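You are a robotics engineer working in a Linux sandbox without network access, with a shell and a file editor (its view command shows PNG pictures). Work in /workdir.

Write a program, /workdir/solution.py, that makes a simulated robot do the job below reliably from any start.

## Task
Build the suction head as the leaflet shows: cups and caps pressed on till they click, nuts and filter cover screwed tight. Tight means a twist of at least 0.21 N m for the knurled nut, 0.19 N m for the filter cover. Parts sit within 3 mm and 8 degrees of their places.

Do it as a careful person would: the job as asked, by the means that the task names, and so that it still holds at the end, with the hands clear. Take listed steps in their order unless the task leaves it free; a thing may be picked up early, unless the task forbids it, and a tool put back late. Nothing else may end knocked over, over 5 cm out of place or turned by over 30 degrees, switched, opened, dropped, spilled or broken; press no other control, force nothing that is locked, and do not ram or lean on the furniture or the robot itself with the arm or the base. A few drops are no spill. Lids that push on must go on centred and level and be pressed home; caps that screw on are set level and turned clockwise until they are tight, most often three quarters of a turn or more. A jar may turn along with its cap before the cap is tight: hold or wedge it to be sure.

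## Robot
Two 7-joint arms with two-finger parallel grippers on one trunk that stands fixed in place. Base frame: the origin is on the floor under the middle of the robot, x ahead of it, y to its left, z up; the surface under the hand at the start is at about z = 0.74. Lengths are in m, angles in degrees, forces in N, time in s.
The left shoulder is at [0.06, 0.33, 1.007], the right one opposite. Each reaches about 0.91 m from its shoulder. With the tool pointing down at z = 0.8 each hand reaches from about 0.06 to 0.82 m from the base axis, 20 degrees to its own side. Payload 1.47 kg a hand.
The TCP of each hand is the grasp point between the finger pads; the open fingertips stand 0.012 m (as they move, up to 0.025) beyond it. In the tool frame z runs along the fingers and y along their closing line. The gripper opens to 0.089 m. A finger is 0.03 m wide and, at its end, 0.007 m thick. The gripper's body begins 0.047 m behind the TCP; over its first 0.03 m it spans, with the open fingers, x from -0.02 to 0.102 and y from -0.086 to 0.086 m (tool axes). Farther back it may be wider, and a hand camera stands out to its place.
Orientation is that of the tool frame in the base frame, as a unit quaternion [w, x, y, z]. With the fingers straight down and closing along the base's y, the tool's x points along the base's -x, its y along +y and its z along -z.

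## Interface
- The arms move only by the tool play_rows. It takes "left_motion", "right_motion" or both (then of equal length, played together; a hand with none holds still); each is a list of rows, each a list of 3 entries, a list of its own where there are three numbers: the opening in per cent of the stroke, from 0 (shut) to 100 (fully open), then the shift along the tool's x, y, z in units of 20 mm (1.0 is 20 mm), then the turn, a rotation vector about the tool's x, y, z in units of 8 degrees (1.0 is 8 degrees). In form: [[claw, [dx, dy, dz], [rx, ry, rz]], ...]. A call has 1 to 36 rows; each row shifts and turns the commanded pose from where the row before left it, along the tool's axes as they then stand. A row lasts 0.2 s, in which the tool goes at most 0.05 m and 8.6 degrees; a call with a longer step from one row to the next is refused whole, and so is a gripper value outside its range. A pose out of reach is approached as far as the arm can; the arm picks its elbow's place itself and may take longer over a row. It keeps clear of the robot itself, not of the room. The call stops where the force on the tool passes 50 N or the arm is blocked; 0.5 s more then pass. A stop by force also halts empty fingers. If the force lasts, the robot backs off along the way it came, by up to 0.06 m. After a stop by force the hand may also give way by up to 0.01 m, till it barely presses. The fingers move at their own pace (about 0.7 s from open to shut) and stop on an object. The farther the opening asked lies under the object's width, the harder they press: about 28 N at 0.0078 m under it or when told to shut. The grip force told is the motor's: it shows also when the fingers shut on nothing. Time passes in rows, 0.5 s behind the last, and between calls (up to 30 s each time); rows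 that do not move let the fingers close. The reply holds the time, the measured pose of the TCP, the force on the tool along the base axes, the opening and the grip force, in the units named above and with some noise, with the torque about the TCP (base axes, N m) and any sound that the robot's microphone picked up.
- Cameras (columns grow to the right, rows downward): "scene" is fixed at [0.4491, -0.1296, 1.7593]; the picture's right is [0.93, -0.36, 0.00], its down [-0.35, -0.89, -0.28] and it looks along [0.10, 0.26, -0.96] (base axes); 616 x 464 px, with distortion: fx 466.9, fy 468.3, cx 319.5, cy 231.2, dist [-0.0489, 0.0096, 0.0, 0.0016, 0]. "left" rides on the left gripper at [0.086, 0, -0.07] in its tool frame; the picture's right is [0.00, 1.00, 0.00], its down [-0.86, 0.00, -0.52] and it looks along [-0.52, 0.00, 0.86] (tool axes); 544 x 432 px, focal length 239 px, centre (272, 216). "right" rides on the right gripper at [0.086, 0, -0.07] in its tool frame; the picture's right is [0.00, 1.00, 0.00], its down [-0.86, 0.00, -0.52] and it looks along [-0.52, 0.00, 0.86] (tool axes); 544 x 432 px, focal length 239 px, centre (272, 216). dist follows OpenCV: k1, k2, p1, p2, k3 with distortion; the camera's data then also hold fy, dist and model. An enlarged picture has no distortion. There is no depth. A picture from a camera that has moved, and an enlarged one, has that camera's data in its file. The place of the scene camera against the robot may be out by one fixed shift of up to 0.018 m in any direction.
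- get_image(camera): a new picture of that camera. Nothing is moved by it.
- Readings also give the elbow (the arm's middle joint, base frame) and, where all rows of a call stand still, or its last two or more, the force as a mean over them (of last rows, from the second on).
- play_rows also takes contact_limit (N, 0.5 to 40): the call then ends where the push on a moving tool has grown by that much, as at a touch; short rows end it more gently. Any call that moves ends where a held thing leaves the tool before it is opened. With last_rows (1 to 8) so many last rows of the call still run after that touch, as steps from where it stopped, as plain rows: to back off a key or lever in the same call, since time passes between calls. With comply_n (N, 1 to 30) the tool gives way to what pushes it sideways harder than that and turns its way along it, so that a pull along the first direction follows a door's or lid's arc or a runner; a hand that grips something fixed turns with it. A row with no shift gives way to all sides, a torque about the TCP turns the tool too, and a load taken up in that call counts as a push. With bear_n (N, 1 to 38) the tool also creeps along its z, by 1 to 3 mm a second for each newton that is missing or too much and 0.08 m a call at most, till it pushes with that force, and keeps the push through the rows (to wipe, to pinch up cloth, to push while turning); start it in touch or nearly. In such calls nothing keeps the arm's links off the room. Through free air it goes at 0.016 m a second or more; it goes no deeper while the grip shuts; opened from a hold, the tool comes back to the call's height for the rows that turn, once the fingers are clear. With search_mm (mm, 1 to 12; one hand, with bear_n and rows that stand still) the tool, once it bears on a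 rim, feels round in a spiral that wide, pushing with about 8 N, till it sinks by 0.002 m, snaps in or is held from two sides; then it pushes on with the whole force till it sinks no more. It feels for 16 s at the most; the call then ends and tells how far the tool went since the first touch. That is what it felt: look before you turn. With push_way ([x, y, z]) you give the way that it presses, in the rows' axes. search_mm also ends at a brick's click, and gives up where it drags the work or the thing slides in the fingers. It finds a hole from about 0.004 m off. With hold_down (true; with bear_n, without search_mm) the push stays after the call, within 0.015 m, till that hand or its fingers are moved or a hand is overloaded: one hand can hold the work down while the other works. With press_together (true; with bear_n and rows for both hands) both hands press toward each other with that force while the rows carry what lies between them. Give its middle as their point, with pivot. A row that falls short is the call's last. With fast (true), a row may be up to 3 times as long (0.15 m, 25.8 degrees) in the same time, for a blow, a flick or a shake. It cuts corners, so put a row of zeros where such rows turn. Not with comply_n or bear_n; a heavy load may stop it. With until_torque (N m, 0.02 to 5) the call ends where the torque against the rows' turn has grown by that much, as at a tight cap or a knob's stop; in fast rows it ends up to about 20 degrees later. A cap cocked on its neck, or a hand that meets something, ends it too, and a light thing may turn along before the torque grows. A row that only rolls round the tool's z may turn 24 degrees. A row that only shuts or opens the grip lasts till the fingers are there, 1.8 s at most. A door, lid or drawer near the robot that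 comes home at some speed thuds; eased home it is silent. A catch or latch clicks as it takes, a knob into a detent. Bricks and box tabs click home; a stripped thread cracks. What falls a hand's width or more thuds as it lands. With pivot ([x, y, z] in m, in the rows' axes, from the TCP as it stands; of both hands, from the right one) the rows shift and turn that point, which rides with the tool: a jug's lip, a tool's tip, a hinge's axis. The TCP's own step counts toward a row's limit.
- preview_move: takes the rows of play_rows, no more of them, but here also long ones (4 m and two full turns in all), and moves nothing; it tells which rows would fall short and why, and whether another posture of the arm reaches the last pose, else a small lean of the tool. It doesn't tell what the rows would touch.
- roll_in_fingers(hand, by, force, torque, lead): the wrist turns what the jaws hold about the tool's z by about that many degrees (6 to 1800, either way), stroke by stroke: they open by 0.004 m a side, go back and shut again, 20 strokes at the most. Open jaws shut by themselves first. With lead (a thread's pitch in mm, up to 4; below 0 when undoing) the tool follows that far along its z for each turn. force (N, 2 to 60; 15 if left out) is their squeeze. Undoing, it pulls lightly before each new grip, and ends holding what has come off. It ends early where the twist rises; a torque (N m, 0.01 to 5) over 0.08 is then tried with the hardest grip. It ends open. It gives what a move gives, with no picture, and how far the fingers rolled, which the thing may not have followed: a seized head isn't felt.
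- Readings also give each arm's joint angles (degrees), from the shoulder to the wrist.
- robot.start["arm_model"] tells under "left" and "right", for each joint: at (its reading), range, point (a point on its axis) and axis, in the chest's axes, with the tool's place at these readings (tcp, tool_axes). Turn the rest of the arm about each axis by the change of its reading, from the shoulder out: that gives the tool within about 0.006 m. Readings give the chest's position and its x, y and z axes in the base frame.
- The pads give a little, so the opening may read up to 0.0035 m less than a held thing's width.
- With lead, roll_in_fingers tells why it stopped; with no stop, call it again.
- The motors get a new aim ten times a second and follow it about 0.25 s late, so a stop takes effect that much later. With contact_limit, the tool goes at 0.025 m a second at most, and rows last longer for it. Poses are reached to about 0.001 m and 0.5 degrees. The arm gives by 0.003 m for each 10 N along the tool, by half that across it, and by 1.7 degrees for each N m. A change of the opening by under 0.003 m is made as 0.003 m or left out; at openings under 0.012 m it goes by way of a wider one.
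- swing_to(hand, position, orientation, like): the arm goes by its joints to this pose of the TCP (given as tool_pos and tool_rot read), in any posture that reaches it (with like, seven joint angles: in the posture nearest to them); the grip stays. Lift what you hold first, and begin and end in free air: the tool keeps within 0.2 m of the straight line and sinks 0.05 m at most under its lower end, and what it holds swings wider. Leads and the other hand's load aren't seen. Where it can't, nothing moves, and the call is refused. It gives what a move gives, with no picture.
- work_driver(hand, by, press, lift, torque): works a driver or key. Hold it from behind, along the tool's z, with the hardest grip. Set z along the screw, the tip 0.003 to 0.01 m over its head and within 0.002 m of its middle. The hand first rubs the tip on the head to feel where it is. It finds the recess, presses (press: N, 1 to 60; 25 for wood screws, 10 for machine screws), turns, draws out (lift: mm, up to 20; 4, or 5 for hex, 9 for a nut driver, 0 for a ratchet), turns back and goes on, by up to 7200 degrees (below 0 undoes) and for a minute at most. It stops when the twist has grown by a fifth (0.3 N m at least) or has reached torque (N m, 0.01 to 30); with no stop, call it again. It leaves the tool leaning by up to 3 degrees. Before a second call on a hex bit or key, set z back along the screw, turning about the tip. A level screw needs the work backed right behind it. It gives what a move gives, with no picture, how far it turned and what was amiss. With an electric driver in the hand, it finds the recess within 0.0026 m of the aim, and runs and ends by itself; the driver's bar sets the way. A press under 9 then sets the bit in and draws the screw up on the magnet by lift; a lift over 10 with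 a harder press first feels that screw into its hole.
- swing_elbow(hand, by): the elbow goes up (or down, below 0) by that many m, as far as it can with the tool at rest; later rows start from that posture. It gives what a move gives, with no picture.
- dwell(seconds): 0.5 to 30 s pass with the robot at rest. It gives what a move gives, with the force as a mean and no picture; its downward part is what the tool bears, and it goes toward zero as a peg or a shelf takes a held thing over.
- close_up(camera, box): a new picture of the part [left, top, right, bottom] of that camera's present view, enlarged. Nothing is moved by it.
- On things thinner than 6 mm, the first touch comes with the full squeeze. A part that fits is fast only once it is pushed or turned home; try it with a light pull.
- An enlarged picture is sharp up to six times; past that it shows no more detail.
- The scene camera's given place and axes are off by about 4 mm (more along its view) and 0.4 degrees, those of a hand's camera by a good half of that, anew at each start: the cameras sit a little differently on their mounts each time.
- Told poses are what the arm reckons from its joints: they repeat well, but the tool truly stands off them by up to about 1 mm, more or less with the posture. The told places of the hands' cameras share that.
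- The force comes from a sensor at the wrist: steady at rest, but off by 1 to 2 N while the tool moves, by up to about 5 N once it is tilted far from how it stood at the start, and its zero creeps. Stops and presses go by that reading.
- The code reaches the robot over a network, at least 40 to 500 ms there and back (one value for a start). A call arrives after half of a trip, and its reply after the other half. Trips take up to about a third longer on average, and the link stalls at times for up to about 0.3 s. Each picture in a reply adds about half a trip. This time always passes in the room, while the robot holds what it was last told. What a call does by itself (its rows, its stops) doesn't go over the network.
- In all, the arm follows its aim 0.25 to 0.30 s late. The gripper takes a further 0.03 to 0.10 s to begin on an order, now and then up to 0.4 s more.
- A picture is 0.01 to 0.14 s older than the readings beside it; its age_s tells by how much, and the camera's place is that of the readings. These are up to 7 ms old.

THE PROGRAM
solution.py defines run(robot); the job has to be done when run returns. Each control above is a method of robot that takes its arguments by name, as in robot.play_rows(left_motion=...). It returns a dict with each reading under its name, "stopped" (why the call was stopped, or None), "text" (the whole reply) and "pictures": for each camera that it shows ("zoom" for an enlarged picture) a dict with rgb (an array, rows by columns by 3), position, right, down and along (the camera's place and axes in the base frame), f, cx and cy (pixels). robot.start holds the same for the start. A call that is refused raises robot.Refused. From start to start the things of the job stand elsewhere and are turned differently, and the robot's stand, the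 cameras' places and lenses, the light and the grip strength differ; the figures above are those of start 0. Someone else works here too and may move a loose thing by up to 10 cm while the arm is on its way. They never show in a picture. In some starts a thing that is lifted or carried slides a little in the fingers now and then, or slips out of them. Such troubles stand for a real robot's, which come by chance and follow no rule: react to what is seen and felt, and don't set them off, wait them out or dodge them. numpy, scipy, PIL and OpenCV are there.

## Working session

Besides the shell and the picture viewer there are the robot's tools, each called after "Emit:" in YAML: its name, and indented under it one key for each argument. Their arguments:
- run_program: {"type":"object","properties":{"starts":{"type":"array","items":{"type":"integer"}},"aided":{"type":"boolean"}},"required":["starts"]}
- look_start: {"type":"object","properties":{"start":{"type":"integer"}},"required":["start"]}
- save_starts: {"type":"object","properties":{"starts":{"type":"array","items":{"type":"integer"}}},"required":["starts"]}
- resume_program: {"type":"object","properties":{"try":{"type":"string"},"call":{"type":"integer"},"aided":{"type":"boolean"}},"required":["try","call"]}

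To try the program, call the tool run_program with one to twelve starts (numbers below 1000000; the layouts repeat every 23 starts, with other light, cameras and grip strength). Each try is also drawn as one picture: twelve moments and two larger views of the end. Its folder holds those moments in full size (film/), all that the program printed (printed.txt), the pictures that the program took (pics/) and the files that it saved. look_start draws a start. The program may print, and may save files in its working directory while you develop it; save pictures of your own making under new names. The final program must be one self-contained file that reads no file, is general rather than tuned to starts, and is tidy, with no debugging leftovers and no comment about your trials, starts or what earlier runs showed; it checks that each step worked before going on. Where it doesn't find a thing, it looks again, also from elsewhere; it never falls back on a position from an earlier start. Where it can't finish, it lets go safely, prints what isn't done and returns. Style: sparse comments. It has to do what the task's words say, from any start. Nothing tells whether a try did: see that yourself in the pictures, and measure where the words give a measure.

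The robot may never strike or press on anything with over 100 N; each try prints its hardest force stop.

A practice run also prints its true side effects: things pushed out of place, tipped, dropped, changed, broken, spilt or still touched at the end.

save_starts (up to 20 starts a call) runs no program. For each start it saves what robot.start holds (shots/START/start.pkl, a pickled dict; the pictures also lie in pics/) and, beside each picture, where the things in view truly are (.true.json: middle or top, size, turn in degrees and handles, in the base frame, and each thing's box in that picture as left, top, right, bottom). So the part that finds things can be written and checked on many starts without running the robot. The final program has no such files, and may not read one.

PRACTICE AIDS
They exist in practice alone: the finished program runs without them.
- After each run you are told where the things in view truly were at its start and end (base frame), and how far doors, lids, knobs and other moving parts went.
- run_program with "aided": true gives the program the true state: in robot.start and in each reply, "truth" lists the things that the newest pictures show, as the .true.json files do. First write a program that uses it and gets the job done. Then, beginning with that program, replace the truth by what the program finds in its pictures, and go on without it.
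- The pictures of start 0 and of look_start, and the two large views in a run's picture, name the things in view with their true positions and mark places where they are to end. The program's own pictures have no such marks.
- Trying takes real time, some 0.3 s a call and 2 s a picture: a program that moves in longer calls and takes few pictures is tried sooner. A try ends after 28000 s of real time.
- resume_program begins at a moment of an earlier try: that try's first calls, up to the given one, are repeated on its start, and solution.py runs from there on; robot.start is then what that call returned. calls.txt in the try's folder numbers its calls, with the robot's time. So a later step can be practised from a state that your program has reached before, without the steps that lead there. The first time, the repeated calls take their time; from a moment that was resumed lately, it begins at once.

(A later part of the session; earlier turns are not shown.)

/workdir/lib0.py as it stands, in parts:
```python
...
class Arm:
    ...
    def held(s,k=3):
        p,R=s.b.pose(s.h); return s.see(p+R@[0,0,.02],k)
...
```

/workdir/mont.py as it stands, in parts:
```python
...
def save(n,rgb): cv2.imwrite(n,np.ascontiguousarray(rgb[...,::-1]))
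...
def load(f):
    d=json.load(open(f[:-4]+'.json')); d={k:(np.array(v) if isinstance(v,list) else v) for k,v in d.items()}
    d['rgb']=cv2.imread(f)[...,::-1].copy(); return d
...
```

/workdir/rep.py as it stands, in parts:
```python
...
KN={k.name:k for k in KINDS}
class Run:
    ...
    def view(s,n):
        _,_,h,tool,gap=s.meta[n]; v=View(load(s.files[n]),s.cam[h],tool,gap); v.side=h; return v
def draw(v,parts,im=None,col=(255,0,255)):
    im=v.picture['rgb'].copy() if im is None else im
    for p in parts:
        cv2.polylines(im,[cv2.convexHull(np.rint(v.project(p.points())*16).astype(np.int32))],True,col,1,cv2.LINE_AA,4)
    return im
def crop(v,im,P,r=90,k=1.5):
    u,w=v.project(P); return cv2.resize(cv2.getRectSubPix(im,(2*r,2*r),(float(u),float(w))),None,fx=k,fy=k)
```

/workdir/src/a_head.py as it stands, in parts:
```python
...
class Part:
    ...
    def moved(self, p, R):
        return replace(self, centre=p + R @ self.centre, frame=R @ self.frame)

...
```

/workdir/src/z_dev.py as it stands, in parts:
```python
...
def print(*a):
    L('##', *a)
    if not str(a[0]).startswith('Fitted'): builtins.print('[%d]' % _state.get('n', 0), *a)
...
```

```bash
cd /workdir && cat src/e_job.py; cat src/z_dev.py; cat mk.sh lg.sh rep.py held.py
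```

```text
# ---------------------------------------------------------------- the job

TIGHT = {NUT: 0.21, COVER: 0.19}    # N m
PITCH = {NUT: 1.0, COVER: 2.0}      # mm


class Job:
    def __init__(self, robot):
        self.link = Link(robot)
        self.arms = [Arm(self.link, side) for side in ('left', 'right')]
        self.bench = Bench()
        self.planner = Planner(self.bench, self.arms)
        self.todo = list(SEATS)
        self.searches = 0

    # Getting about

    def headroom(self, arm, path):
        shape = np.vstack([*hand_shape(round(max(arm.gap, arm.opening), 2))] + ([arm.load.points()] if arm.load else []))
        posts = self.bench.obstacles() if self.bench.plate else None
        room = np.inf
        for q in path:
            p, R = arm.chain.forward(q)[:2]
            points = p + shape @ R.T
            low = points[:, 2].min()
            room = min(room, low - 0.86 if posts is None else min(low - TABLE - 0.01, self.bench.distances(points, posts).min()))
        return room

    def travel(self, arm, p, R):
        """Takes the hand to a pose in free air, rising on the way as far as needed."""
        p0, R0 = arm.pose
        if norm(p - p0) < 0.03 and angle_between(R, R0) < 8:
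            return arm.go(p, R)
        for level in min(p0[2], p[2]) + np.array([0, 0.02, 0.04, 0.06, 0.09, 0.12, 0.16, 0.2]):
            start, end = (at + max(level - at[2], 0) * UP for at in (p0, p))
            q0, q1 = arm.read('joint angles'), arm.chain.solve(end, R)
            if level > p0[2]:
                q0 = arm.chain.solve(start, R0, q0)
            if q0 is None or q1 is None or self.headroom(arm, np.linspace(q0, q1, 25)[1:-1]) < 0.018:
                continue
            if level > p0[2]:
                arm.go(start)
            try:
                arm.swing(end, R, q1)
            except self.link.robot.Refused:
                continue
            return arm.go(p, R) if level > p[2] else None
        self.retreat(arm)
        p0, R0 = arm.pose
        q = arm.chain.solve(p + 0.03 * UP, R)
        try:
            if q is not None and self.headroom(arm, np.linspace(arm.read('joint angles'), q, 25)[1:-1]) > 0.012:
                arm.swing(p + 0.03 * UP, R, q)
                return arm.go(p, R)
        except self.link.robot.Refused:
            pass
        self.planner.barred.append((arm.side, p - HOVER * UP, R))
        raise Retry('no clear way leads there')

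    def retreat(self, arm):
        """Up and toward the shoulder, where the arm is free to swing."""
        p, R = arm.pose
        arm.aim = p, R
        out = (p - arm.chain.shoulder) * (1, 1, 0)
        arm.move(p + np.clip(0.9 - p[2], 0, 0.06) * UP)
        arm.move(p - out * max(1 - 0.55 / norm(out), 0) + max(0.98 - p[2], 0) * UP)
        arm.aim = arm.pose

    def park(self, arm):
        if not arm.parked:
            self.travel(arm, np.array([0.3, 0.6 * arm.chain.sign, 1.02]), facing(180))
            arm.parked = True

    def use(self, arm):
        for other in self.arms:
            if other is not arm:
                self.park(other)

    def gaze(self, arm, point, turn, distance, zoom):
        """A view of a point, with the camera turned by `turn` from the far side of the hand."""
        out = point - arm.chain.shoulder
        for tilt in range(0, 50, 6):
            R = about('z', bearing(out)) @ about('y', -tilt) @ facing(180 + turn)
            p = point - R @ (0.02, 0, distance)
            if arm.chain.stretch(p, R) < 0.635 and arm.chain.solve(p, R) is not None \
                    and self.bench.crowding(Pose(arm, p, R, gap=STROKE), self.bench.obstacles()) < 0.01:
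                self.use(arm)
                self.travel(arm, p, R)
                return arm.look(point if zoom > 1 else None, zoom)
        return None

    # Finding things

    def overview(self, arm, shift=(0, 0)):
        self.use(arm)
        if arm.opening < STROKE:
            arm.grip(STROKE)
        views = []
        for x, lean in ((0.46, 14), (0.68, 31)):
            self.travel(arm, np.array([x + shift[0], (0.2 + shift[1]) * arm.chain.sign, 1.02]), facing(180, lean))
            views.append(arm.look())
        if arm.camera.wood is None:
            arm.camera.wood = views[0].table_colour()
        return views

    def calibrate(self, arm):
        sightings = []
        for turn in (-135, -45, 45, 135, 90, 0, -90):
            view = self.gaze(arm, self.bench.plate.at((0, 0), NIPPLE_TIP), turn, 0.11, 2)
            bores = find_bores(view, self.bench.plate) if view else []
            if len(bores) >= 3:
                sightings.append((view, bores))
            if len(sightings) >= 4:
                mount, plate, error = calibrate(sightings, self.bench.plate)
                if error < 0.7:
                    arm.camera.mount, arm.camera.slack = mount, 0.0015
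                    arm.plate = self.bench.plate = plate
                    return
        raise GiveUp('the nipples of the plate cannot be made out')

    def get_bearings(self):
        views = []
        for shift in ((0, 0), (0.03, -0.12), (-0.04, 0.12)):
            for arm in self.arms:
                views += self.overview(arm, shift)
            self.bench.plate = find_plate(views)
            if self.bench.plate:
                break
        else:
            raise GiveUp('the plate is not to be found')
        self.bench.overviews = views
        self.bench.leaflet = find_leaflet(views, self.bench.plate)
        for arm in self.arms[::-1]:
            self.calibrate(arm)
        for view in views:
            view.remount(view.camera.mount)
        self.bench.leaflet = find_leaflet(views, self.bench.plate)
        for view in views:
            self.bench.update(view)

    def search(self, wanted):
        """Looks over the table, from new places each time, till nothing is missing."""
        self.searches += 1
        shift = ((0, 0), (0.03, -0.1), (-0.04, 0.12))[self.searches % 3]
        arms = sorted(self.arms, key=lambda arm: arm.parked)
        for arm in arms:
            for view in self.overview(arm, shift):
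                self.bench.update(view)
            if not self.bench.missing():
                return
        if wanted not in self.bench.missing():
            return
        places = [self.bench.plate.at((0, y), PLATE_TOP) for y in (0.07, -0.1)]
        for point in places + list(grid((0.42, 0.75), (0.4, 0.13, -0.13, -0.4), (TABLE,))):
            arm = min(self.arms, key=lambda arm: norm(arm.chain.shoulder - point))
            view = self.gaze(arm, point, (0, 80, -80)[self.searches % 3], 0.17, 1)
            if view:
                self.bench.update(view)
            if wanted not in self.bench.missing():
                return

    # Handling

    def choose(self, seat):
        """The next grasp toward filling the seat, and whether it leads straight there."""
        goal = self.bench.plate.at(seat.xy, TABLE)
        parts = sorted((part for part in self.bench.loose if part.kind is seat.kind),
                       key=lambda part: (not part.ready, norm(part.centre - goal)))
        options = []
        for part in parts:
            grasp = self.planner.grasp_onward(part, seat)
            if grasp and grasp.cost < 3.5:
                return grasp, part.ready
            if grasp:
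                options.append((grasp.cost, grasp, part.ready))
        for part in parts:
            grasp = self.planner.grasp_to_shift(part)
            if grasp:
                options.append((grasp.cost + 1.5, grasp, False))
        return min(options, key=lambda option: option[0], default=(0, None, False))[1:]

    def approach(self, seat):
        """Hovers over a part till a fresh look agrees with the planned grasp."""
        checked = None
        for _ in range(10):
            grasp, direct = self.choose(seat)
            if grasp is None:
                self.planner.barred.clear()
                self.search(seat.kind)
                raise Retry(f'no {seat.kind.name} was found where it can be taken')
            arm, hover = grasp.arm, grasp.p + HOVER * UP
            if grasp.part is checked and norm(arm.aim[0] - hover) < 0.02 and angle_between(arm.aim[1], grasp.R) < 15:
                return grasp, direct
            self.use(arm)
            if arm.opening < STROKE:
                arm.grip(STROKE)
            self.travel(arm, hover, grasp.R)
            shown = self.bench.update(arm.look(grasp.part.centre, 1.5 if seat.kind is BAR else 2))
            checked = next((part for part in shown if part.kind is seat.kind
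                            and norm(part.centre - grasp.part.centre) < 0.02), None)
            if checked is None:
                print(f'The {seat.kind.name} is not where it was; looking again.')
                self.bench.loose = [part for part in self.bench.loose if part is not grasp.part]
                arm.lift(0.08)
                self.bench.update(arm.look())
                if self.bench.missing():
                    self.search(seat.kind)
        raise Retry(f'the {seat.kind.name} cannot be made out from close by')

    def take(self, grasp):
        arm, part = grasp.arm, grasp.part
        arm.opening = grasp.gap
        arm.go(grasp.p + (part.points()[:, 2].max() - part.bottom + 0.008) * UP, grasp.R)
        arm.grip(grasp.gap)
        self.bench.loose.remove(part)
        if not arm.feel(grasp.p, 5, 0.004) and arm.pose[0][2] > grasp.p[2] + 0.002:
            arm.lift(HOVER)
            raise Retry(f'the fingers met something on their way down to the {part.kind.name}')
        arm.grip(0.026 if part.kind is CUP else 0)
        least = 0.02 if part.kind is CUP else min(part.kind.width, part.kind.height) - 0.004
        if not (arm.holding and least < arm.gap < np.ptp(grasp.load.points()[:, 1]) + 0.003):
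            arm.grip(grasp.gap)
            arm.lift(HOVER)
            raise Retry(f'the fingers did not close on the {part.kind.name}')
        arm.load = replace(grasp.load, centre=part.seen_from(*arm.pose).centre * (1, 0, 1))
        arm.lift(HOVER)
        self.inspect(arm)

    def inspect(self, arm):
        p, R = arm.pose
        view = arm.look(p + R @ arm.load.centre, 3 if arm.load.kind.width < 0.04 else 2.5)
        note('held', arm, view)

    def let_go(self, arm, gap):
        arm.load = None
        arm.grip(gap)
        arm.lift(HOVER)

    def put_down(self, arm, carry, seat):
        pose = self.planner.table_pose(arm, arm.load, carry, seat, arm.pose[0] * (1, 1, 0) + TABLE * UP)
        if pose is None:
            raise GiveUp('there is no free place to put a part down')
        self.travel(arm, pose.p + HOVER * UP, pose.R)
        arm.go(pose.p + 0.01 * UP)
        arm.feel(pose.p - 0.006 * UP, 3.5, 0.002)
        part = arm.load.moved(*arm.pose)
        self.bench.loose.append(replace(part, centre=part.centre + (TABLE - part.bottom) * UP, doubt=0.01))
        self.let_go(arm, pose.gap)

    # Fitting

    def insert(self, pose, seat):
        """Lowers the held part onto its seat as far as it goes by itself."""
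        arm = pose.arm

        def level(bottom):
            return pose.p + (bottom - seat.home) * UP

        def entered():
            return arm.pose[0][2] < level(seat.rests + min(0.004, 0.6 * (seat.rim - seat.rests)))[2]

        self.travel(arm, level(max(seat.over + 0.022, seat.home + 0.045)), pose.R)
        self.inspect(arm)
        arm.go(level(seat.over + 0.005))
        arm.feel(level(seat.rests - 0.0025), 4, 0.003)
        if not entered():
            print(f'The {seat.kind.name} has not found its seat; feeling for it.')
            arm.bear(9, search_mm=5)
            if not entered():
                arm.feel(np.append(arm.pose[0][:2], level(seat.rests - 0.0025)[2]), 6, 0.002)
        if not entered():
            arm.lift(HOVER)
            raise Retry(f'the {seat.kind.name} does not go onto its seat')

    def push_home(self, arm, home, clicks, most):
        """Pushes down in small steps till the click, giving way to the sides."""
        rest = arm.read('ft_force')
        while self.link.clicks == clicks and arm.aim[0][2] > home - 0.0003 * most:
            force = arm.read('ft_force') - rest
            if force[2] > most:
                break
            arm.move(arm.aim[0] + np.append(np.clip(force[:2] * 0.00012, -0.0006, 0.0006), -0.0015))
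        arm.move(np.append(arm.aim[0][:2], max(arm.pose[0][2], arm.aim[0][2])))
        return self.link.clicks > clicks

    def press(self, pose, seat, clicks):
        arm = pose.arm
        arm.grip(0)
        clicked = self.push_home(arm, pose.p[2], clicks, 24)
        self.let_go(arm, pose.gap)
        if clicked:
            return
        print(f'The {seat.kind.name} has not clicked; pressing it from above.')
        gap = 0.022 if seat.kind is CUP else 0.0
        arm.grip(gap)
        lean = np.sign(np.round(pose.R[2, 0], 2))
        top = arm.plate.at(seat.xy, seat.home + seat.kind.height) - pose.R @ (-0.015 * lean, 0, FINGERTIP)
        arm.go(top + 0.018 * UP)
        arm.feel(top - 0.001 * UP, 4, 0.002)
        clicked = self.push_home(arm, top[2], clicks, 34)
        arm.lift(0.04)
        if not clicked:
            raise Retry(f'the {seat.kind.name} does not click')

    def twist(self, arm, goal):
        """Turns on with a full grip in small steps; gives the largest torque that was held."""
        q = arm.read('joint angles')
        _, R, _, axes = arm.chain.forward(q)
        back = (np.clip(q[6], -135, 135) - q[6]) * np.sign(axes[6] @ R[:, 2])
        arm.move(arm.aim[0], arm.aim[1] @ about('z', back))
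        rest = arm.read('torque')[2]
        arm.grip(0)
        torque = most = 0.0
        for _ in range(12):
            arm.move(arm.aim[0], arm.aim[1] @ about('z', max(0.3, 4 * (goal - torque))))
            torque = arm.read('torque')[2] - rest
            most = max(most, torque)
            if most >= goal:
                break
        return most

    def screw(self, pose, seat):
        arm, kind = pose.arm, seat.kind
        arm.load = None
        needed = 360 * (seat.rests - seat.home) * 1000 / PITCH[kind]
        turned = torque = 0.0
        while turned < needed + 1200 and torque < 1.15 * TIGHT[kind]:
            by, rose = arm.roll(by=float(np.clip(needed + 200 - turned, 300, 1800)), torque=TIGHT[kind] + 0.05,
                                lead=PITCH[kind])
            turned += max(by, 100)
            if rose or turned > needed + 150:
                torque = self.twist(arm, TIGHT[kind] + 0.06)
                arm.grip(pose.gap + 0.004)
        arm.lift(HOVER)
        print(f'The {kind.name} took {turned:.0f} degrees and {torque:.2f} N m.')
        if torque < 1.15 * TIGHT[kind]:
            raise Retry(f'the {kind.name} does not tighten')

    def fit(self, grasp, seat):
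        arm = grasp.arm
        pose = self.planner.seat_pose(arm, arm.load, grasp.carry, seat)
        if pose is None:
            raise Retry(f'the {seat.kind.name} is not held so that it can be fitted')
        clicks = self.link.clicks
        self.insert(pose, seat)
        if seat.kind.screws:
            self.screw(pose, seat)
        elif seat.kind in (CAP, CUP):
            self.press(pose, seat, clicks)
        else:
            self.let_go(arm, pose.gap)
        part = seat.part(arm.plate)
        view = arm.look(part.centre, 1.5 if seat.kind is BAR else 3)
        note('seated', arm, view, part)
        self.bench.fitted.append(part)

    def fill(self, seat):
        setbacks = 0
        for _ in range(20):
            grasp = None
            try:
                grasp, direct = self.approach(seat)
                self.take(grasp)
                if direct:
                    return self.fit(grasp, seat)
                self.put_down(grasp.arm, grasp.carry, seat)
            except Retry as setback:
                print(f'Setback: {setback}.')
                setbacks += 1
                if setbacks > 7:
                    break
                self.recover(grasp, seat)
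        raise GiveUp(f'the {seat.kind.name} could not be fitted')

    def recover(self, grasp, seat):
        try:
            if grasp and grasp.arm.load:
                return self.put_down(grasp.arm, grasp.carry, seat)
            if grasp:
                grasp.arm.grip(STROKE)
                grasp.arm.lift(max(0.92 - grasp.arm.pose[0][2], 0.02))
                self.bench.update(grasp.arm.look())
                if self.bench.missing():
                    self.search(seat.kind)
        except Retry as setback:
            print(f'Setback: {setback}.')

    def build(self):
        self.get_bearings()
        if self.bench.missing():
            self.search(None)
        while self.todo:
            self.fill(self.todo[0])
            print(f'Fitted: {self.todo.pop(0).kind.name}.')

    def clear_off(self):
        for arm in self.arms:
            try:
                if arm.load:
                    self.put_down(arm, arm.pose[1], self.todo[0])
                self.park(arm)
            except (Retry, GiveUp, self.link.robot.Refused) as trouble:
                print(f'The {arm.side} hand stays where it is: {trouble}.')


def run(robot):
    job = Job(robot)
    try:
        job.build()
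    except (GiveUp, Retry, robot.Refused) as trouble:
        print(f'Stopping: {trouble}.')
    job.clear_off()
    if job.todo:
        print('Not done: ' + ', '.join(seat.kind.name for seat in job.todo) + '.')
    else:
        print('The suction head is built.')


# ---- development logging
import pickle, traceback, builtins, re, time as _time
np.set_printoptions(precision=4, suppress=True, linewidth=200)
_log = open('log.txt', 'w'); _rec = []; _state = {'pic': 2}
def L(*a): builtins.print(*a, file=_log, flush=True)
def print(*a):
    L('##', *a)
    if not str(a[0]).startswith('Fitted'): builtins.print('[%d]' % _state.get('n', 0), *a)
def note(tag, arm, view, part=None):
    _rec.append((tag, view.number, arm.side, arm.load and (arm.load.kind.name, arm.load.centre, arm.load.frame), part and (part.kind.name, part.centre, part.frame)))
_call = Link.call
def _logged(self, control, **k):
    _state['n'] = _state.get('n', 0) + 1
    try: r = _call(self, control, **k)
    except Exception as e:
        L(_state['n'], control, 'REFUSED', e); raise
    h = k.get('hand') or k.get('camera') or ('left' if 'left_motion' in k else 'right')
    who = '<'.join(f.name for f in traceback.extract_stack()[-2:-6:-1])
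    if 'left_tool_pos' in r:
        ex = [l[:110] for l in r['text'].split('\n') if not re.match(r'(time_s|left_|right_|chest|.* joints allow)', l)]
        L(_state['n'], 't%.0f' % r['time_s'], h[0], who, np.array(r[h + '_tool_pos']), 'F', r[h + '_ft_force'], 'Tz', r[h + '_torque'][2], 'g', r[h + '_finger_gap'], r[h + '_finger_force'],
          np.round(r[h + '_joint angles']).astype(int).tolist() if control != 'play_rows' else '', ex or '')
    else:
        _state['pic'] += 1; L(_state['n'], h[0], who, 'pic', _state['pic'])
    return r
Link.call = _logged
_vi = View.__init__
def _vinit(self, picture, camera, tool, gap):
    _vi(self, picture, camera, tool, gap); self.number = _state['pic']
    _rec.append(('view', self.number, 'left' if camera is _state['job'].arms[0].camera else 'right', tool, gap))
View.__init__ = _vinit
def _desc(p): return '%s %s up%.1f d%.1f' % (p.kind.name.split()[-1], p.centre, p.frame[2, 2], p.doubt * 1e3)
_up = Bench.update
def _update(self, view, *a, **k):
    s = _up(self, view, *a, **k); L('  seen in', view.number, '; '.join(map(_desc, s)), 'missing', [k.name for k in self.missing()]); return s
Bench.update = _update
_ch = Job.choose
def _choose(self, seat):
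    t = _time.process_time(); g, d = _ch(self, seat)
    L('  plan', g and (g.arm.side, _desc(g.part), g.p, 'toolz', g.R[:, 2].round(2), 'cost %.1f' % g.cost), d, '%.1fs' % (_time.process_time() - t)); return g, d
Job.choose = _choose
_ji = Job.__init__
def _jinit(self, robot): _state['job'] = self; _ji(self, robot)
Job.__init__ = _jinit
_run = run
def run(robot):
    try: _run(robot)
    except Exception: L(traceback.format_exc()); builtins.print(traceback.format_exc()[-900:])
    j = _state['job']
    pickle.dump(dict(rec=_rec, cams={a.side: (a.camera.mount, a.camera.wood, a.plate and (a.plate.xy, a.plate.yaw)) for a in j.arms}, leaflet=j.bench.leaflet and j.bench.leaflet.ends), open('rec.pkl', 'wb'))
    for a in j.arms: L(a.side, a.camera.mount, a.plate)
cd /workdir; cat src/a_head.py src/b_vision.py src/c_arm.py src/d_plan.py src/e_job.py > core.py
if [ "$1" = final ]; then cp core.py solution.py; else cat core.py src/z_dev.py $1 > solution.py; fi; python -c "import ast;ast.parse(open('solution.py').read())"
# usage: lg.sh run start from to
awk -v a=$3 -v b=$4 '/^[0-9]+ /{n=$1} n>=a&&n<=b' /workdir/runs/$(printf %03d $1)_start$2/log.txt | sed -e 's/stopped in row \([0-9]*\) ([a-z]* hand): the force on the tool changed.*/CONTACT r\1/' -e 's/<fill<build//; s/<fit<fill//; s/<fill//; s/<build//;s/play<//; s/  */ /g' | cut -c1-${5:-170}
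from mont import *
exec(open('/workdir/src/a_head.py').read()+open('/workdir/src/b_vision.py').read())
np.set_printoptions(precision=4,suppress=True,linewidth=170)
KN={k.name:k for k in KINDS}
class Run:
    def __init__(s,run,st):
        s.d=f'/workdir/runs/{run:03d}_start{st}'; s.R=pickle.load(open(s.d+'/rec.pkl','rb')); s.files=sorted(glob.glob(s.d+'/pics/*.png'))
        s.cam={}; s.plate={}
        for h,(m,w,p) in s.R['cams'].items():
            c=Camera(); c.mount=m; c.wood=w; c.slack=.0015; s.cam[h]=c; s.plate[h]=Plate(*p)
        s.meta={r[1]:r for r in s.R['rec'] if r[0]=='view'}; s.leaflet=Leaflet(s.R['leaflet'])
        s.notes=[r for r in s.R['rec'] if r[0]!='view']
    def view(s,n):
        _,_,h,tool,gap=s.meta[n]; v=View(load(s.files[n]),s.cam[h],tool,gap); v.side=h; return v
def draw(v,parts,im=None,col=(255,0,255)):
    im=v.picture['rgb'].copy() if im is None else im
    for p in parts:
        cv2.polylines(im,[cv2.convexHull(np.rint(v.project(p.points())*16).astype(np.int32))],True,col,1,cv2.LINE_AA,4)
    return im
def crop(v,im,P,r=90,k=1.5):
    u,w=v.project(P); return cv2.resize(cv2.getRectSubPix(im,(2*r,2*r),(float(u),float(w))),None,fx=k,fy=k)
from rep import *
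import sys
def fit_held(v,load):
    k=load.kind; p,R=v.tool
    want=load.moved(p,R); roi=v.cover([want.points()],.007)
    fingers=v.fingers()
    mask=v.coloured(k.hue,k.strength)&roi&~fingers
    B=v.blobs(mask,200)
    if not B: return None
    o=Outline(v,B[0],fingers|~roi)
    def mk(x): return Part(k,load.centre+[x[0],0,x[1]],about('y',x[2]*1000)@load.frame).moved(p,R)
    xs=[]
    def mk1(x): xs.append(np.array(x)); return mk([x[0],0,0])
    f=o.fit(mk1,[0.]); return f,xs[-1],o
for a in sys.argv[1:]:
    run,st=map(int,a.split(':')); r=Run(run,st); out=[]
    for tag,n,h,load,_ in r.notes:
        if tag!='held' or n>85: continue
        v=r.view(n); L=Part(KN[load[0]],load[1],load[2]); z=fit_held(v,L)
        out.append('%d%s:'%(n,load[0].split()[-1][:3])+('-' if z is None else '%.1f/%.1f'%(z[1][0]*1e3,z[0].doubt*1e3)))
    print(a,' '.join(out))
```

```bash
cd /workdir && ls runs | tail -20; grep -n "has not clicked\|does not click" runs/012_start10*/log.txt | head -20
```

```text
003_start0
004_start0
005_start0
006_start0
006_start23
006_start46
006_start69
007_start0
009_start0
009_start23
009_start46
009_start69
010_start0
011_start1
011_start6
012_start100
012_start101
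012_start102
012_start103
runs/012_start100/log.txt:412:## The suction cup has not clicked; pressing it from above.
runs/012_start100/log.txt:461:## The suction cup has not clicked; pressing it from above.
runs/012_start100/log.txt:508:## The suction cup has not clicked; pressing it from above.
runs/012_start100/log.txt:522:## Setback: the suction cup does not click.
runs/012_start101/log.txt:400:## The suction cup has not clicked; pressing it from above.
runs/012_start101/log.txt:415:## Setback: the suction cup does not click.
runs/012_start102/log.txt:382:## The suction cup has not clicked; pressing it from above.
runs/012_start102/log.txt:426:## The suction cup has not clicked; pressing it from above.
runs/012_start102/log.txt:476:## The suction cup has not clicked; pressing it from above.
runs/012_start102/log.txt:490:## Setback: the suction cup does not click.
```

```bash
cd /workdir && sed -n '385,430p' runs/012_start100/log.txt | sed -e 's/stopped in row \([0-9]*\) ([a-z]* hand): the force on the tool changed.*/CONTACT r\1/' -e 's/<fill<build//; s/<fit<fill//; s/<fill//; s/<build//;s/play<//; s/  */ /g' | cut -c1-160; echo; sed -n '490,524p' runs/012_start100/log.txt | sed -e 's/stopped in row \([0-9]*\) ([a-z]* hand): the force on the tool changed.*/CONTACT r\1/' -e 's/<fill<build//; s/<fit<fill//; s/<fill//; s/<build//;s/play<//; s/  */ /g' | cut -c1-160
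```

```text
 plan ('left', 'cup [0.7415 0.0281 0.757 ] up1.0 d0.2', array([0.7406, 0.0286, 0.7754]), 'toolz', array([ 0.09, -0.05, -0.99]), 'cost 2.0') True 0.1s
319 t736 l swing<travel<approach [0.7408 0.028 0.8355] F [-1.1, 0.1, -0.8] Tz 0.02 g 0.0883 0.0 [22, 69, 5, 33, -4, 72, -5] 
320 l look<approach pic 64
 seen in 64 cup [0.7416 0.0283 0.757 ] up1.0 d0.3 missing []
 plan ('left', 'cup [0.7416 0.0283 0.757 ] up1.0 d0.3', array([0.7407, 0.0288, 0.7754]), 'toolz', array([ 0.09, -0.05, -0.99]), 'cost 1.4') True 0.1s
321 t738 l move<go<take [0.7406 0.028 0.8173] F [-1.0, 0.5, -0.6] Tz 0.01 g 0.0456 0.0 
322 t739 l grip<take [0.7407 0.028 0.8175] F [-1.0, 0.5, -0.6] Tz 0.01 g 0.0456 0.0 
323 t742 l move<feel<take [0.7409 0.029 0.7758] F [-1.0, 0.6, -0.4] Tz 0.02 g 0.0456 0.0 
324 t744 l grip<take [0.741 0.0289 0.7762] F [-0.9, 0.5, 0.7] Tz 0.02 g 0.028 4.0 
325 t745 l move<lift<take [0.7406 0.0285 0.8352] F [-0.8, 0.2, -0.1] Tz 0.0 g 0.028 4.0 
326 l look<inspect<take pic 65
327 t748 l swing<travel<insert<fit [0.6293 0.1358 0.8767] F [-1.2, 0.3, -0.6] Tz 0.02 g 0.028 4.5 [18, 26, 1, 99, 1, 49, -12] 
328 l look<inspect<insert<fit pic 66
329 t749 l move<go<insert [0.6295 0.1356 0.8463] F [-1.2, 0.3, -0.4] Tz 0.02 g 0.028 4.1 
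330 t751 l move<feel<insert [0.6295 0.1349 0.8381] F [-1.0, 0.5, -0.4] Tz 0.01 g 0.0275 3.6 ['CONTACT r5
331 t752 l move<feel<insert [0.6305 0.1356 0.8363] F [-0.7, 1.6, -0.1] Tz 0.03 g 0.0275 4.0 ['CONTACT r4
332 t754 l move<feel<insert [0.63 0.134 0.8352] F [-0.6, 1.0, 3.4] Tz 0.01 g 0.0275 4.1 
333 t755 l grip<press<fit [0.6293 0.1338 0.8317] F [0.1, -1.9, -0.6] Tz 0.02 g 0.0312 26.2 
334 t756 l move<push_home<press [0.6294 0.1339 0.8314] F [-0.8, -2.2, 0.7] Tz 0.02 g 0.0317 25.4 
335 t757 l move<push_home<press [0.6295 0.1339 0.8298] F [-1.1, -2.3, 1.7] Tz 0.02 g 0.0317 25.6 
336 t758 l move<push_home<press [0.6292 0.1336 0.8289] F [0.1, -1.9, 0.6] Tz 0.01 g 0.0317 25.9 
337 t759 l move<push_home<press [0.6291 0.1338 0.8271] F [-0.4, -1.5, 2.5] Tz 0.02 g 0.0317 26.1 
338 t760 l move<push_home<press [0.6291 0.1339 0.827 ] F [-1.4, -1.2, 4.3] Tz 0.02 g 0.0317 25.6 
339 t761 l move<push_home<press [0.6292 0.1339 0.827 ] F [-2.0, -0.7, 5.8] Tz 0.01 g 0.0317 25.6 
340 t762 l move<push_home<press [0.6291 0.134 0.8271] F [0.5, -1.8, 0.5] Tz 0.02 g 0.0317 25.0 
341 t763 l grip<let_go<press [0.6286 0.1348 0.8272] F [-1.1, 0.7, -0.4] Tz 0.02 g 0.0435 0.0 
342 t764 l move<lift<let_go [0.6287 0.1353 0.8874] F [-0.7, 0.4, -0.7] Tz 0.01 g 0.0435 0.1 
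## The suction cup has not clicked; pressing it from above.
343 t765 l grip<press<fit [0.6288 0.1355 0.8873] F [-0.9, 0.5, -0.6] Tz 0.01 g 0.0216 0.2 
344 t766 l move<go<press [0.6404 0.1277 0.8733] F [-0.9, 0.5, -0.5] Tz 0.02 g 0.0216 0.1 
345 t769 l move<feel<press [0.6408 0.1287 0.8574] F [-0.9, 0.8, 0.7] Tz 0.01 g 0.0216 0.1 ['CONTACT r10
346 t771 l move<feel<press [0.6413 0.1287 0.8573] F [-1.0, 0.7, 0.7] Tz 0.02 g 0.0211 0.1 ['CONTACT r2
347 t772 l move<push_home<press [0.6411 0.1286 0.8573] F [-0.4, 1.6, 2.6] Tz 0.0 g 0.0211 0.1 
348 t772 l move<push_home<press [0.6411 0.1285 0.8571] F [-0.8, 1.6, 4.0] Tz 0.0 g 0.0211 0.0 
349 t774 l move<push_home<press [0.6414 0.1285 0.8569] F [-1.7, 0.8, 6.4] Tz 0.02 g 0.0211 0.0 
350 t774 l move<push_home<press [0.6414 0.1284 0.8568] F [-1.5, 1.5, 7.6] Tz 0.01 g 0.0211 0.0 
351 t775 l move<push_home<press [0.6415 0.1283 0.8567] F [-2.0, 1.8, 9.1] Tz 0.01 g 0.0216 0.0 
352 t776 l move<push_home<press [0.6418 0.128 0.8564] F [-2.3, 1.8, 10.7] Tz 0.01 g 0.0216 0.0 
353 t777 l move<push_home<press [0.6423 0.1278 0.856 ] F [-2.1, 1.2, 11.7] Tz 0.02 g 0.0216 0.1 
354 t778 l move<push_home<press [0.6422 0.1284 0.8553] F [-3.0, 1.5, 13.5] Tz -0.01 g 0.0216 0.8 ['heard: snap']
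355 t779 l move<push_home<press [0.6405 0.1291 0.856 ] F [1.4, 0.8, 1.7] Tz 0.01 g 0.0211 0.0 
356 t780 l move<lift<press [0.6399 0.1285 0.8947] F [-1.4, 0.6, -0.8] Tz 0.02 g 0.0216 0.0 
357 l look<fit pic 67
## Fitted: suction cup.
 plan ('left', 'cup [0.4698 0.0386 0.757 ] up1.0 d1.0', array([0.4698, 0.0386, 0.774 ]), 'toolz', array([ 0., 0., -1.]), 'cost 0.0') True 0.1s
358 t782 l grip<approach [0.6401 0.1286 0.8944] F [-1.1, 0.9, -0.6] Tz 0.01 g 0.0883 0.1 

411 t848 r swing<travel<insert<fit [0.6298 0.0153 0.8739] F [-1.0, 0.9, -0.4] Tz -0.01 g 0.028 4.5 [30, 45, 2, 68, -2, 68, 32] 
412 r look<inspect<insert<fit pic 74
413 t849 r move<go<insert [0.6298 0.0145 0.8444] F [-0.8, 0.4, 0.1] Tz -0.01 g 0.028 4.6 
414 t851 r move<feel<insert [0.6307 0.0149 0.8379] F [-0.8, 0.7, -0.2] Tz -0.02 g 0.0275 4.5 ['CONTACT r5
415 t853 r move<feel<insert [0.631 0.0149 0.8338] F [-0.2, 0.9, 0.1] Tz -0.02 g 0.0275 4.1 ['CONTACT r5
416 t854 r move<feel<insert [0.6303 0.0142 0.8337] F [-0.7, 0.6, 0.6] Tz -0.01 g 0.0275 3.7 ['CONTACT r3
417 t856 r move<feel<insert [0.6308 0.0147 0.8333] F [-0.6, 0.8, 0.5] Tz 0.0 g 0.0275 4.3 ['CONTACT r3
418 t858 r move<feel<insert [0.63 0.0144 0.8329] F [-0.2, 1.0, 3.4] Tz -0.01 g 0.0275 3.8 
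419 t859 r grip<press<fit [0.6297 0.014 0.8288] F [0.7, 1.8, -0.9] Tz -0.01 g 0.0317 25.9 
420 t860 r move<push_home<press [0.6295 0.0139 0.8282] F [-0.4, 0.7, 0.0] Tz 0.0 g 0.0317 25.4 
421 t861 r move<push_home<press [0.6296 0.0142 0.827 ] F [-0.6, 0.6, -0.1] Tz -0.01 g 0.0317 25.7 
422 t862 r move<push_home<press [0.6295 0.014 0.8253] F [1.3, 2.0, 0.2] Tz -0.01 g 0.0317 25.5 
423 t863 r move<push_home<press [0.6296 0.0141 0.8251] F [-1.0, 0.5, 3.0] Tz -0.01 g 0.0317 25.9 
424 t864 r move<push_home<press [0.6295 0.014 0.825 ] F [-0.4, 1.0, 4.0] Tz 0.0 g 0.0317 25.7 
425 t865 r move<push_home<press [0.6295 0.014 0.825 ] F [-0.9, 0.8, 5.4] Tz -0.01 g 0.0317 25.7 
426 t866 r move<push_home<press [0.6294 0.0139 0.8251] F [2.0, 2.6, 0.1] Tz -0.01 g 0.0317 26.4 
427 t867 r grip<let_go<press [0.6285 0.0133 0.8253] F [-0.4, 0.7, -0.1] Tz -0.01 g 0.0435 0.2 
428 t868 r move<lift<let_go [0.6287 0.0132 0.8838] F [-0.5, 0.6, -0.5] Tz 0.0 g 0.0435 0.1 
## The suction cup has not clicked; pressing it from above.
429 t869 r grip<press<fit [0.629 0.0132 0.8849] F [-0.5, 0.6, -0.4] Tz 0.0 g 0.0216 0.1 
430 t871 r move<go<press [0.6306 0.0147 0.8735] F [-0.6, 0.6, -0.2] Tz -0.01 g 0.0216 0.1 
431 t872 r move<go<press [0.6306 0.0149 0.8723] F [-0.6, 0.4, -0.2] Tz -0.01 g 0.0216 0.0 
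432 t874 r move<feel<press [0.631 0.0146 0.8559] F [-0.4, 1.0, 2.6] Tz -0.01 g 0.0216 0.0 
433 t875 r move<push_home<press [0.6313 0.0151 0.8558] F [-1.2, -0.7, 5.6] Tz 0.0 g 0.0216 0.1 
434 t876 r move<push_home<press [0.6313 0.015 0.8557] F [-1.4, 0.1, 6.6] Tz 0.0 g 0.0216 0.1 
435 t877 r move<push_home<press [0.6314 0.015 0.8557] F [-2.7, -0.4, 9.1] Tz 0.0 g 0.0216 0.2 
436 t878 r move<push_home<press [0.6313 0.0149 0.8556] F [-1.9, 0.1, 9.7] Tz 0.0 g 0.0216 0.4 
437 t879 r move<push_home<press [0.6313 0.0149 0.8556] F [-2.2, -0.1, 11.1] Tz 0.0 g 0.0216 0.7 
438 t880 r move<push_home<press [0.6314 0.015 0.8555] F [-3.1, -0.8, 13.5] Tz 0.0 g 0.0221 0.8 
439 t881 r move<push_home<press [0.6315 0.0151 0.8554] F [-3.7, -1.0, 14.9] Tz 0.0 g 0.0221 1.3 
440 t882 r move<push_home<press [0.6293 0.0138 0.8557] F [-0.4, 0.5, 1.8] Tz 0.0 g 0.0216 0.4 
441 t884 r move<lift<press [0.6292 0.0136 0.8949] F [-0.7, 0.7, -0.1] Tz 0.0 g 0.0216 0.0 
## Setback: the suction cup does not click.
442 t885 r grip<recover [0.6293 0.0136 0.895 ] F [-0.6, 0.5, -0.1] Tz 0.0 g 0.0888 0.0 
443 t886 r move<lift<recover [0.629 0.0134 0.9197] F [-0.8, 0.6, -0.2] Tz 0.0 g 0.0888 0.0 
```

```bash
cd /workdir && wc -l e?.py lib0.py && grep -n -i "cup" e[1-6].py | head -30; python - <<'E'
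import json,glob
f=sorted(glob.glob('/workdir/start0/pics/*true*'))+sorted(glob.glob('/workdir/shots/0/pics/*true*'))
print(f)
d=json.load(open([x for x in f if 'scene' in x][0]))
for t in (d if isinstance(d,list) else d.get('things',d)): print(str(t)[:330])
E
```

```text
   27 e1.py
   38 e2.py
   16 e3.py
   16 e4.py
   45 e5.py
   20 e6.py
  121 lib0.py
  283 total
e1.py:21:    see('cup','right',[.431,-.212,.757],5);see('cover','right',[.559,-.188,.766],5)
e2.py:28:    swing(b,h,[.6,-.3,.84],ori(0,-35)); see('cupside',h,[.7,-.253,.757],5); see('plateside',h,[.6,-.1,.76],2)
['/workdir/shots/0/pics/000_left.true.json', '/workdir/shots/0/pics/000_right.true.json', '/workdir/shots/0/pics/000_scene.true.json']
{'name': 'spacer ring', 'centre': [0.68, 0.375, 0.746], 'size': [0.02, 0.02, 0.012], 'yaw': -156.0, 'tilt': 0, 'foot_top_z': [0.74, 0.752], 'box': [331, 129, 340, 139]}
{'name': 'spacer ring', 'centre': [0.522, 0.067, 0.746], 'size': [0.02, 0.02, 0.012], 'yaw': 0.0, 'tilt': 0, 'foot_top_z': [0.74, 0.752], 'box': [315, 270, 325, 281]}
{'name': 'spacer ring', 'centre': [0.598, 0.348, 0.746], 'size': [0.02, 0.02, 0.012], 'yaw': 52.0, 'tilt': 0, 'foot_top_z': [0.74, 0.752], 'box': [303, 150, 312, 160]}
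{'name': 'spacer ring', 'centre': [0.454, 0.229, 0.746], 'size': [0.02, 0.02, 0.012], 'yaw': -74.0, 'tilt': 0, 'foot_top_z': [0.74, 0.752], 'box': [261, 216, 271, 226]}
{'name': 'stop bar', 'centre': [0.772, 0.322, 0.748], 'size': [0.024, 0.106, 0.016], 'yaw': -73.0, 'tilt': 0, 'foot_top_z': [0.74, 0.756], 'box': [359, 123, 399, 158]}
{'name': 'air filter', 'centre': [0.532, 0.014, 0.757], 'size': [0.023, 0.023, 0.034], 'yaw': -126.0, 'tilt': 0, 'foot_top_z': [0.74, 0.774], 'box': [327, 290, 339, 303]}
{'name': 'suction cup', 'centre': [0.761, -0.192, 0.757], 'size': [0.034, 0.032, 0.034], 'yaw': -7.0, 'tilt': 0, 'foot_top_z': [0.74, 0.774], 'box': [465, 339, 483, 357]}
{'name': 'suction cup', 'centre': [0.431, -0.212, 0.757], 'size': [0.034, 0.032, 0.034], 'yaw': -97.0, 'tilt': 0, 'foot_top_z': [0.74, 0.774], 'box': [320, 419, 332, 429]}
{'name': 'suction cup', 'centre': [0.7, -0.253, 0.757], 'size': [0.034, 0.032, 0.034], 'yaw': -95.0, 'tilt': 0, 'foot_top_z': [0.74, 0.774], 'box': [451, 380, 469, 398]}
{'name': 'suction cup', 'centre': [0.702, -0.158, 0.757], 'size': [0.034, 0.032, 0.034], 'yaw': -28.0, 'tilt': 0, 'foot_top_z': [0.74, 0.774], 'box': [432, 334, 449, 352]}
{'name': 'blanking cap', 'centre': [0.752, 0.078, 0.748], 'size': [0.017, 0.017, 0.027], 'yaw': 141.0, 'tilt': 90, 'foot_top_z': [0.74, 0.757], 'box': [407, 229, 421, 240]}
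{'name': 'knurled nut', 'centre': [0.474, 0.305, 0.748], 'size': [0.028, 0.028, 0.017], 'yaw': 139.0, 'tilt': 0, 'foot_top_z': [0.74, 0.757], 'box': [257, 182, 270, 195]}
{'name': 'blanking cap', 'centre': [0.748, 0.167, 0.748], 'size': [0.017, 0.017, 0.027], 'yaw': 80.0, 'tilt': 90, 'foot_top_z': [0.74, 0.757], 'box': [392, 194, 401, 208]}
{'name': 'knurled nut', 'centre': [0.548, 0.381, 0.748], 'size': [0.028, 0.028, 0.017], 'yaw': 133.0, 'tilt': 0, 'foot_top_z': [0.74, 0.757], 'box': [276, 142, 288, 155]}
{'name': 'filter cover', 'centre': [0.559, -0.188, 0.766], 'size': [0.046, 0.046, 0.053], 'yaw': -22.0, 'tilt': 0, 'foot_top_z': [0.74, 0.793], 'box': [370, 372, 394, 395]}
```

```bash
cd /workdir && cat e5.py | cut -c1-220; cat e6.py | cut -c1-220; python - <<'E'
import json,glob
for c in ('scene','left','right'):
    d=json.load(open('/workdir/shots/0/pics/000_%s.true.json'%c))
    for t in (d if isinstance(d,list) else d.get('things',d)):
        if t['name'] not in ('spacer ring','stop bar','air filter','suction cup','blanking cap','knurled nut','filter cover'): print(c,str(t)[:400])
E
cat mont.py
```

```text
def run(robot):
    b=Bot(robot); L=Arm(b,'left'); R=Arm(b,'right'); c=np.array([.6494,.0751])
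    x=robot.start['left_tool_pos'][0]
    if abs(x-.4131)<1e-3:
        L.pick([.772,.322],.767,17,.024)
        t=c+[0,.12]
        L.swing([*t,.84],ori(0)); L.move([*t,.803],contact_limit=5,step=.005); L.grip(.04); L.by(.05)
        L.pick([.474,.305],.769,90,.028)
        t=c+[-.034,.12]
        L.swing([*t,.86],ori(30)); L.move([*t,.842]); L.move([*t,.82],contact_limit=3,step=.004); 
        for i in range(3): r=L.roll(by=1800,torque=.3,lead=1.0); print(r['left_joint angles'])
        L.grip(0); r=L.move(L.aim[0],L.aim[1]@Rz(24),until_torque=.3)
        L.grip(.04);L.by(.05); L.see([*t,.8])
    elif abs(x-.391)<1e-3:
        L.move([.35,.4,1.05])
        R.pick([.522,.067],.767,90,.02)
        t=c+[-.03,-.06]
        R.swing([*t,.86],ori(90)); R.move([*t,.838]); R.move([*t,.805],contact_limit=4,step=.005); R.grip(.032); R.by(.05)
        for xy,t in (([.702,-.158],t),([.7,-.253],c+[.03,-.06])):
            R.pick(xy,.774,90,.034)
            R.swing([*t,.87],ori(90)); R.move([*t,.845]); R.held(); R.move([*t,.815],contact_limit=3,step=.004)
            for f in (6,10,15,20,25): R.bear(f)
            R.held(); R.grip(.046); R.by(.05); R.see([*t,.8])
    elif not hasattr(robot,'x') and robot.start['left_joint angles'][0]>60:
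        L.move([.35,.4,1.05])
        t=c+[0,-.14]
        R.pick([.532,.014],.78,90,.023)
        R.swing([*t,.87],ori(90)); R.move([*t,.855]); R.held(); R.move([*t,.82],contact_limit=4,step=.005); R.bear(10); R.grip(.035); R.by(.05);R.see([*t,.8])
        R.pick([.559,-.188],.785,90,.046)
        R.swing([*t,.89],ori(90)); R.move([*t,.875]); R.held(); R.move([*t,.82],contact_limit=4,step=.005); R.bear(5); 
        for i in range(2): r=R.roll(by=1800,torque=.28,lead=1.5); print(r['right_joint angles'])
        R.by(.06);R.see([*t,.8],3)
    else:
        print(robot.start['left_joint angles'])
        L.pick([.748,.167],.7665,80,.017)
        s=np.array([.5,.5,.7485]); o=Rz(21)@[1,0,0]
        L.swing([.5,.5,.82],ori(201)); L.move([.5,.5,.775]); L.move([.5,.5,.764],contact_limit=3,step=.004); L.grip(.03); L.by(.06); L.see(s)
        Q=ori(201,60); p=s-.003*o; p[2]=.7415; p=p-Q@[-.015,0,.025]
        L.swing(p+[0,0,.08],Q); L.see(s); L.move(p+[0,0,.02]); L.move(p,contact_limit=4,step=.005); L.grip(0); ct=Q.T@(s-b.pose('left')[0]); print(ct)
        L.by(.08); L.held(); Q=ori(201,-30); p=np.array([.5,.5,.7535])-Q@ct
        L.swing(p+[0,0,.08],Q); L.held(); L.move(p+[0,0,.015]); L.move(p-[0,0,.003],contact_limit=3,step=.003); L.grip(.03); L.by(.06); L.see([.5,.5,.75])
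        L.pick([.5,.5],.775,90,.017); t=c+[-.03,0]
        L.swing([*t,.87],ori(90)); L.move([*t,.848]); L.held(); L.move([*t,.81],contact_limit=3,step=.004)
        for f in (6,10,15,20,25): L.bear(f)
        L.held(); L.grip(.03); L.by(.05); L.see([*t,.8])
_old=Arm
def run(robot):
    b=Bot(robot); L=Arm(b,'left'); R=Arm(b,'right'); c=np.array([.6494,.0751])
    L.move([.35,.4,1.05])
    t=c+[0,-.14]
    R.swing([*t,.88],ori(90)); R.see([*t,.79],3)
    R.swing([.532,.014,.84],ori(90)); R.see([.532,.014,.757],4)
    R.pick([.532,.014],.78,90,.023)
    R.swing([*t,.87],ori(90)); R.move([*t,.855]); R.held(); R.move([*t,.81],contact_limit=4,step=.005); R.bear(5); R.bear(10); R.held(); R.grip(.035); R.by(.06);R.see([*t,.8])
    R.swing([.559,-.188,.86],ori(90)); R.see([.559,-.188,.766],3)
    R.pick([.559,-.188],.785,90,.046)
    R.swing([*t,.9],ori(90)); R.move([*t,.885]); R.held(2); R.move([*t,.82],contact_limit=4,step=.005); R.bear(5); R.held(2)
    for i in range(2):
        r=R.roll(by=1800,torque=.28,lead=1.5); print(r['right_joint angles'])
        if r['stopped']: break
    R.grip(0)
    for k in range(4):
        R.move(R.aim[0],R.aim[1]@Rz(2)); R.show('dw',robot.dwell(seconds=.5))
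        if abs(R.b.last['right_torque'][2])>.3: break
    R.grip(.06);R.by(.06);R.see([*t,.8],3)
import pickle,sys,numpy as np,cv2
def mont(ims,cols,scale=1):
    h=max(i.shape[0] for i in ims);w=max(i.shape[1] for i in ims)
    rows=(len(ims)+cols-1)//cols
    M=np.zeros((rows*h,cols*w,3),np.uint8)
    for k,i in enumerate(ims):
        M[k//cols*h:k//cols*h+i.shape[0],k%cols*w:k%cols*w+i.shape[1]]=i
    return cv2.resize(M,None,fx=scale,fy=scale,interpolation=cv2.INTER_AREA if scale<1 else cv2.INTER_CUBIC)
def save(n,rgb): cv2.imwrite(n,np.ascontiguousarray(rgb[...,::-1]))
def start(k): return pickle.load(open(f'/workdir/shots/{k}/start.pkl','rb'))
import json,glob,os
def load(f):
    d=json.load(open(f[:-4]+'.json')); d={k:(np.array(v) if isinstance(v,list) else v) for k,v in d.items()}
    d['rgb']=cv2.imread(f)[...,::-1].copy(); return d
def pics(run): return [load(f) for f in sorted(glob.glob(glob.glob(f'/workdir/runs/{run:03d}_*')[0]+'/pics/*.png'))]
```

```bash
cd /workdir && cat > show_held.py <<'E'
from rep import *
import sys
run,st=map(int,sys.argv[1].split(':')); lo,hi=int(sys.argv[2]),int(sys.argv[3]); r=Run(run,st); ims=[]
for tag,n,h,load,part in r.notes:
    if not lo<=n<=hi: continue
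    v=r.view(n)
    P=Part(KN[load[0]],load[1],load[2]).moved(*v.tool) if tag!='seated' else Part(KN[part[0]],part[1],part[2])
    im=crop(v,draw(v,[P]) if len(sys.argv)>4 else v.picture['rgb'],P.centre,150,0.8); cv2.putText(im,'%d %s'%(n,tag),(3,14),0,.5,(255,255,0),1); ims.append(im)
while len(ims)%6: ims.append(ims[0]*0)
from PIL import Image
Image.fromarray(np.vstack([np.hstack(ims[i:i+6]) for i in range(0,len(ims),6)])).save('/workdir/view/held.png')
E
python show_held.py 12:100 40 70
```

```text
(no output)
```

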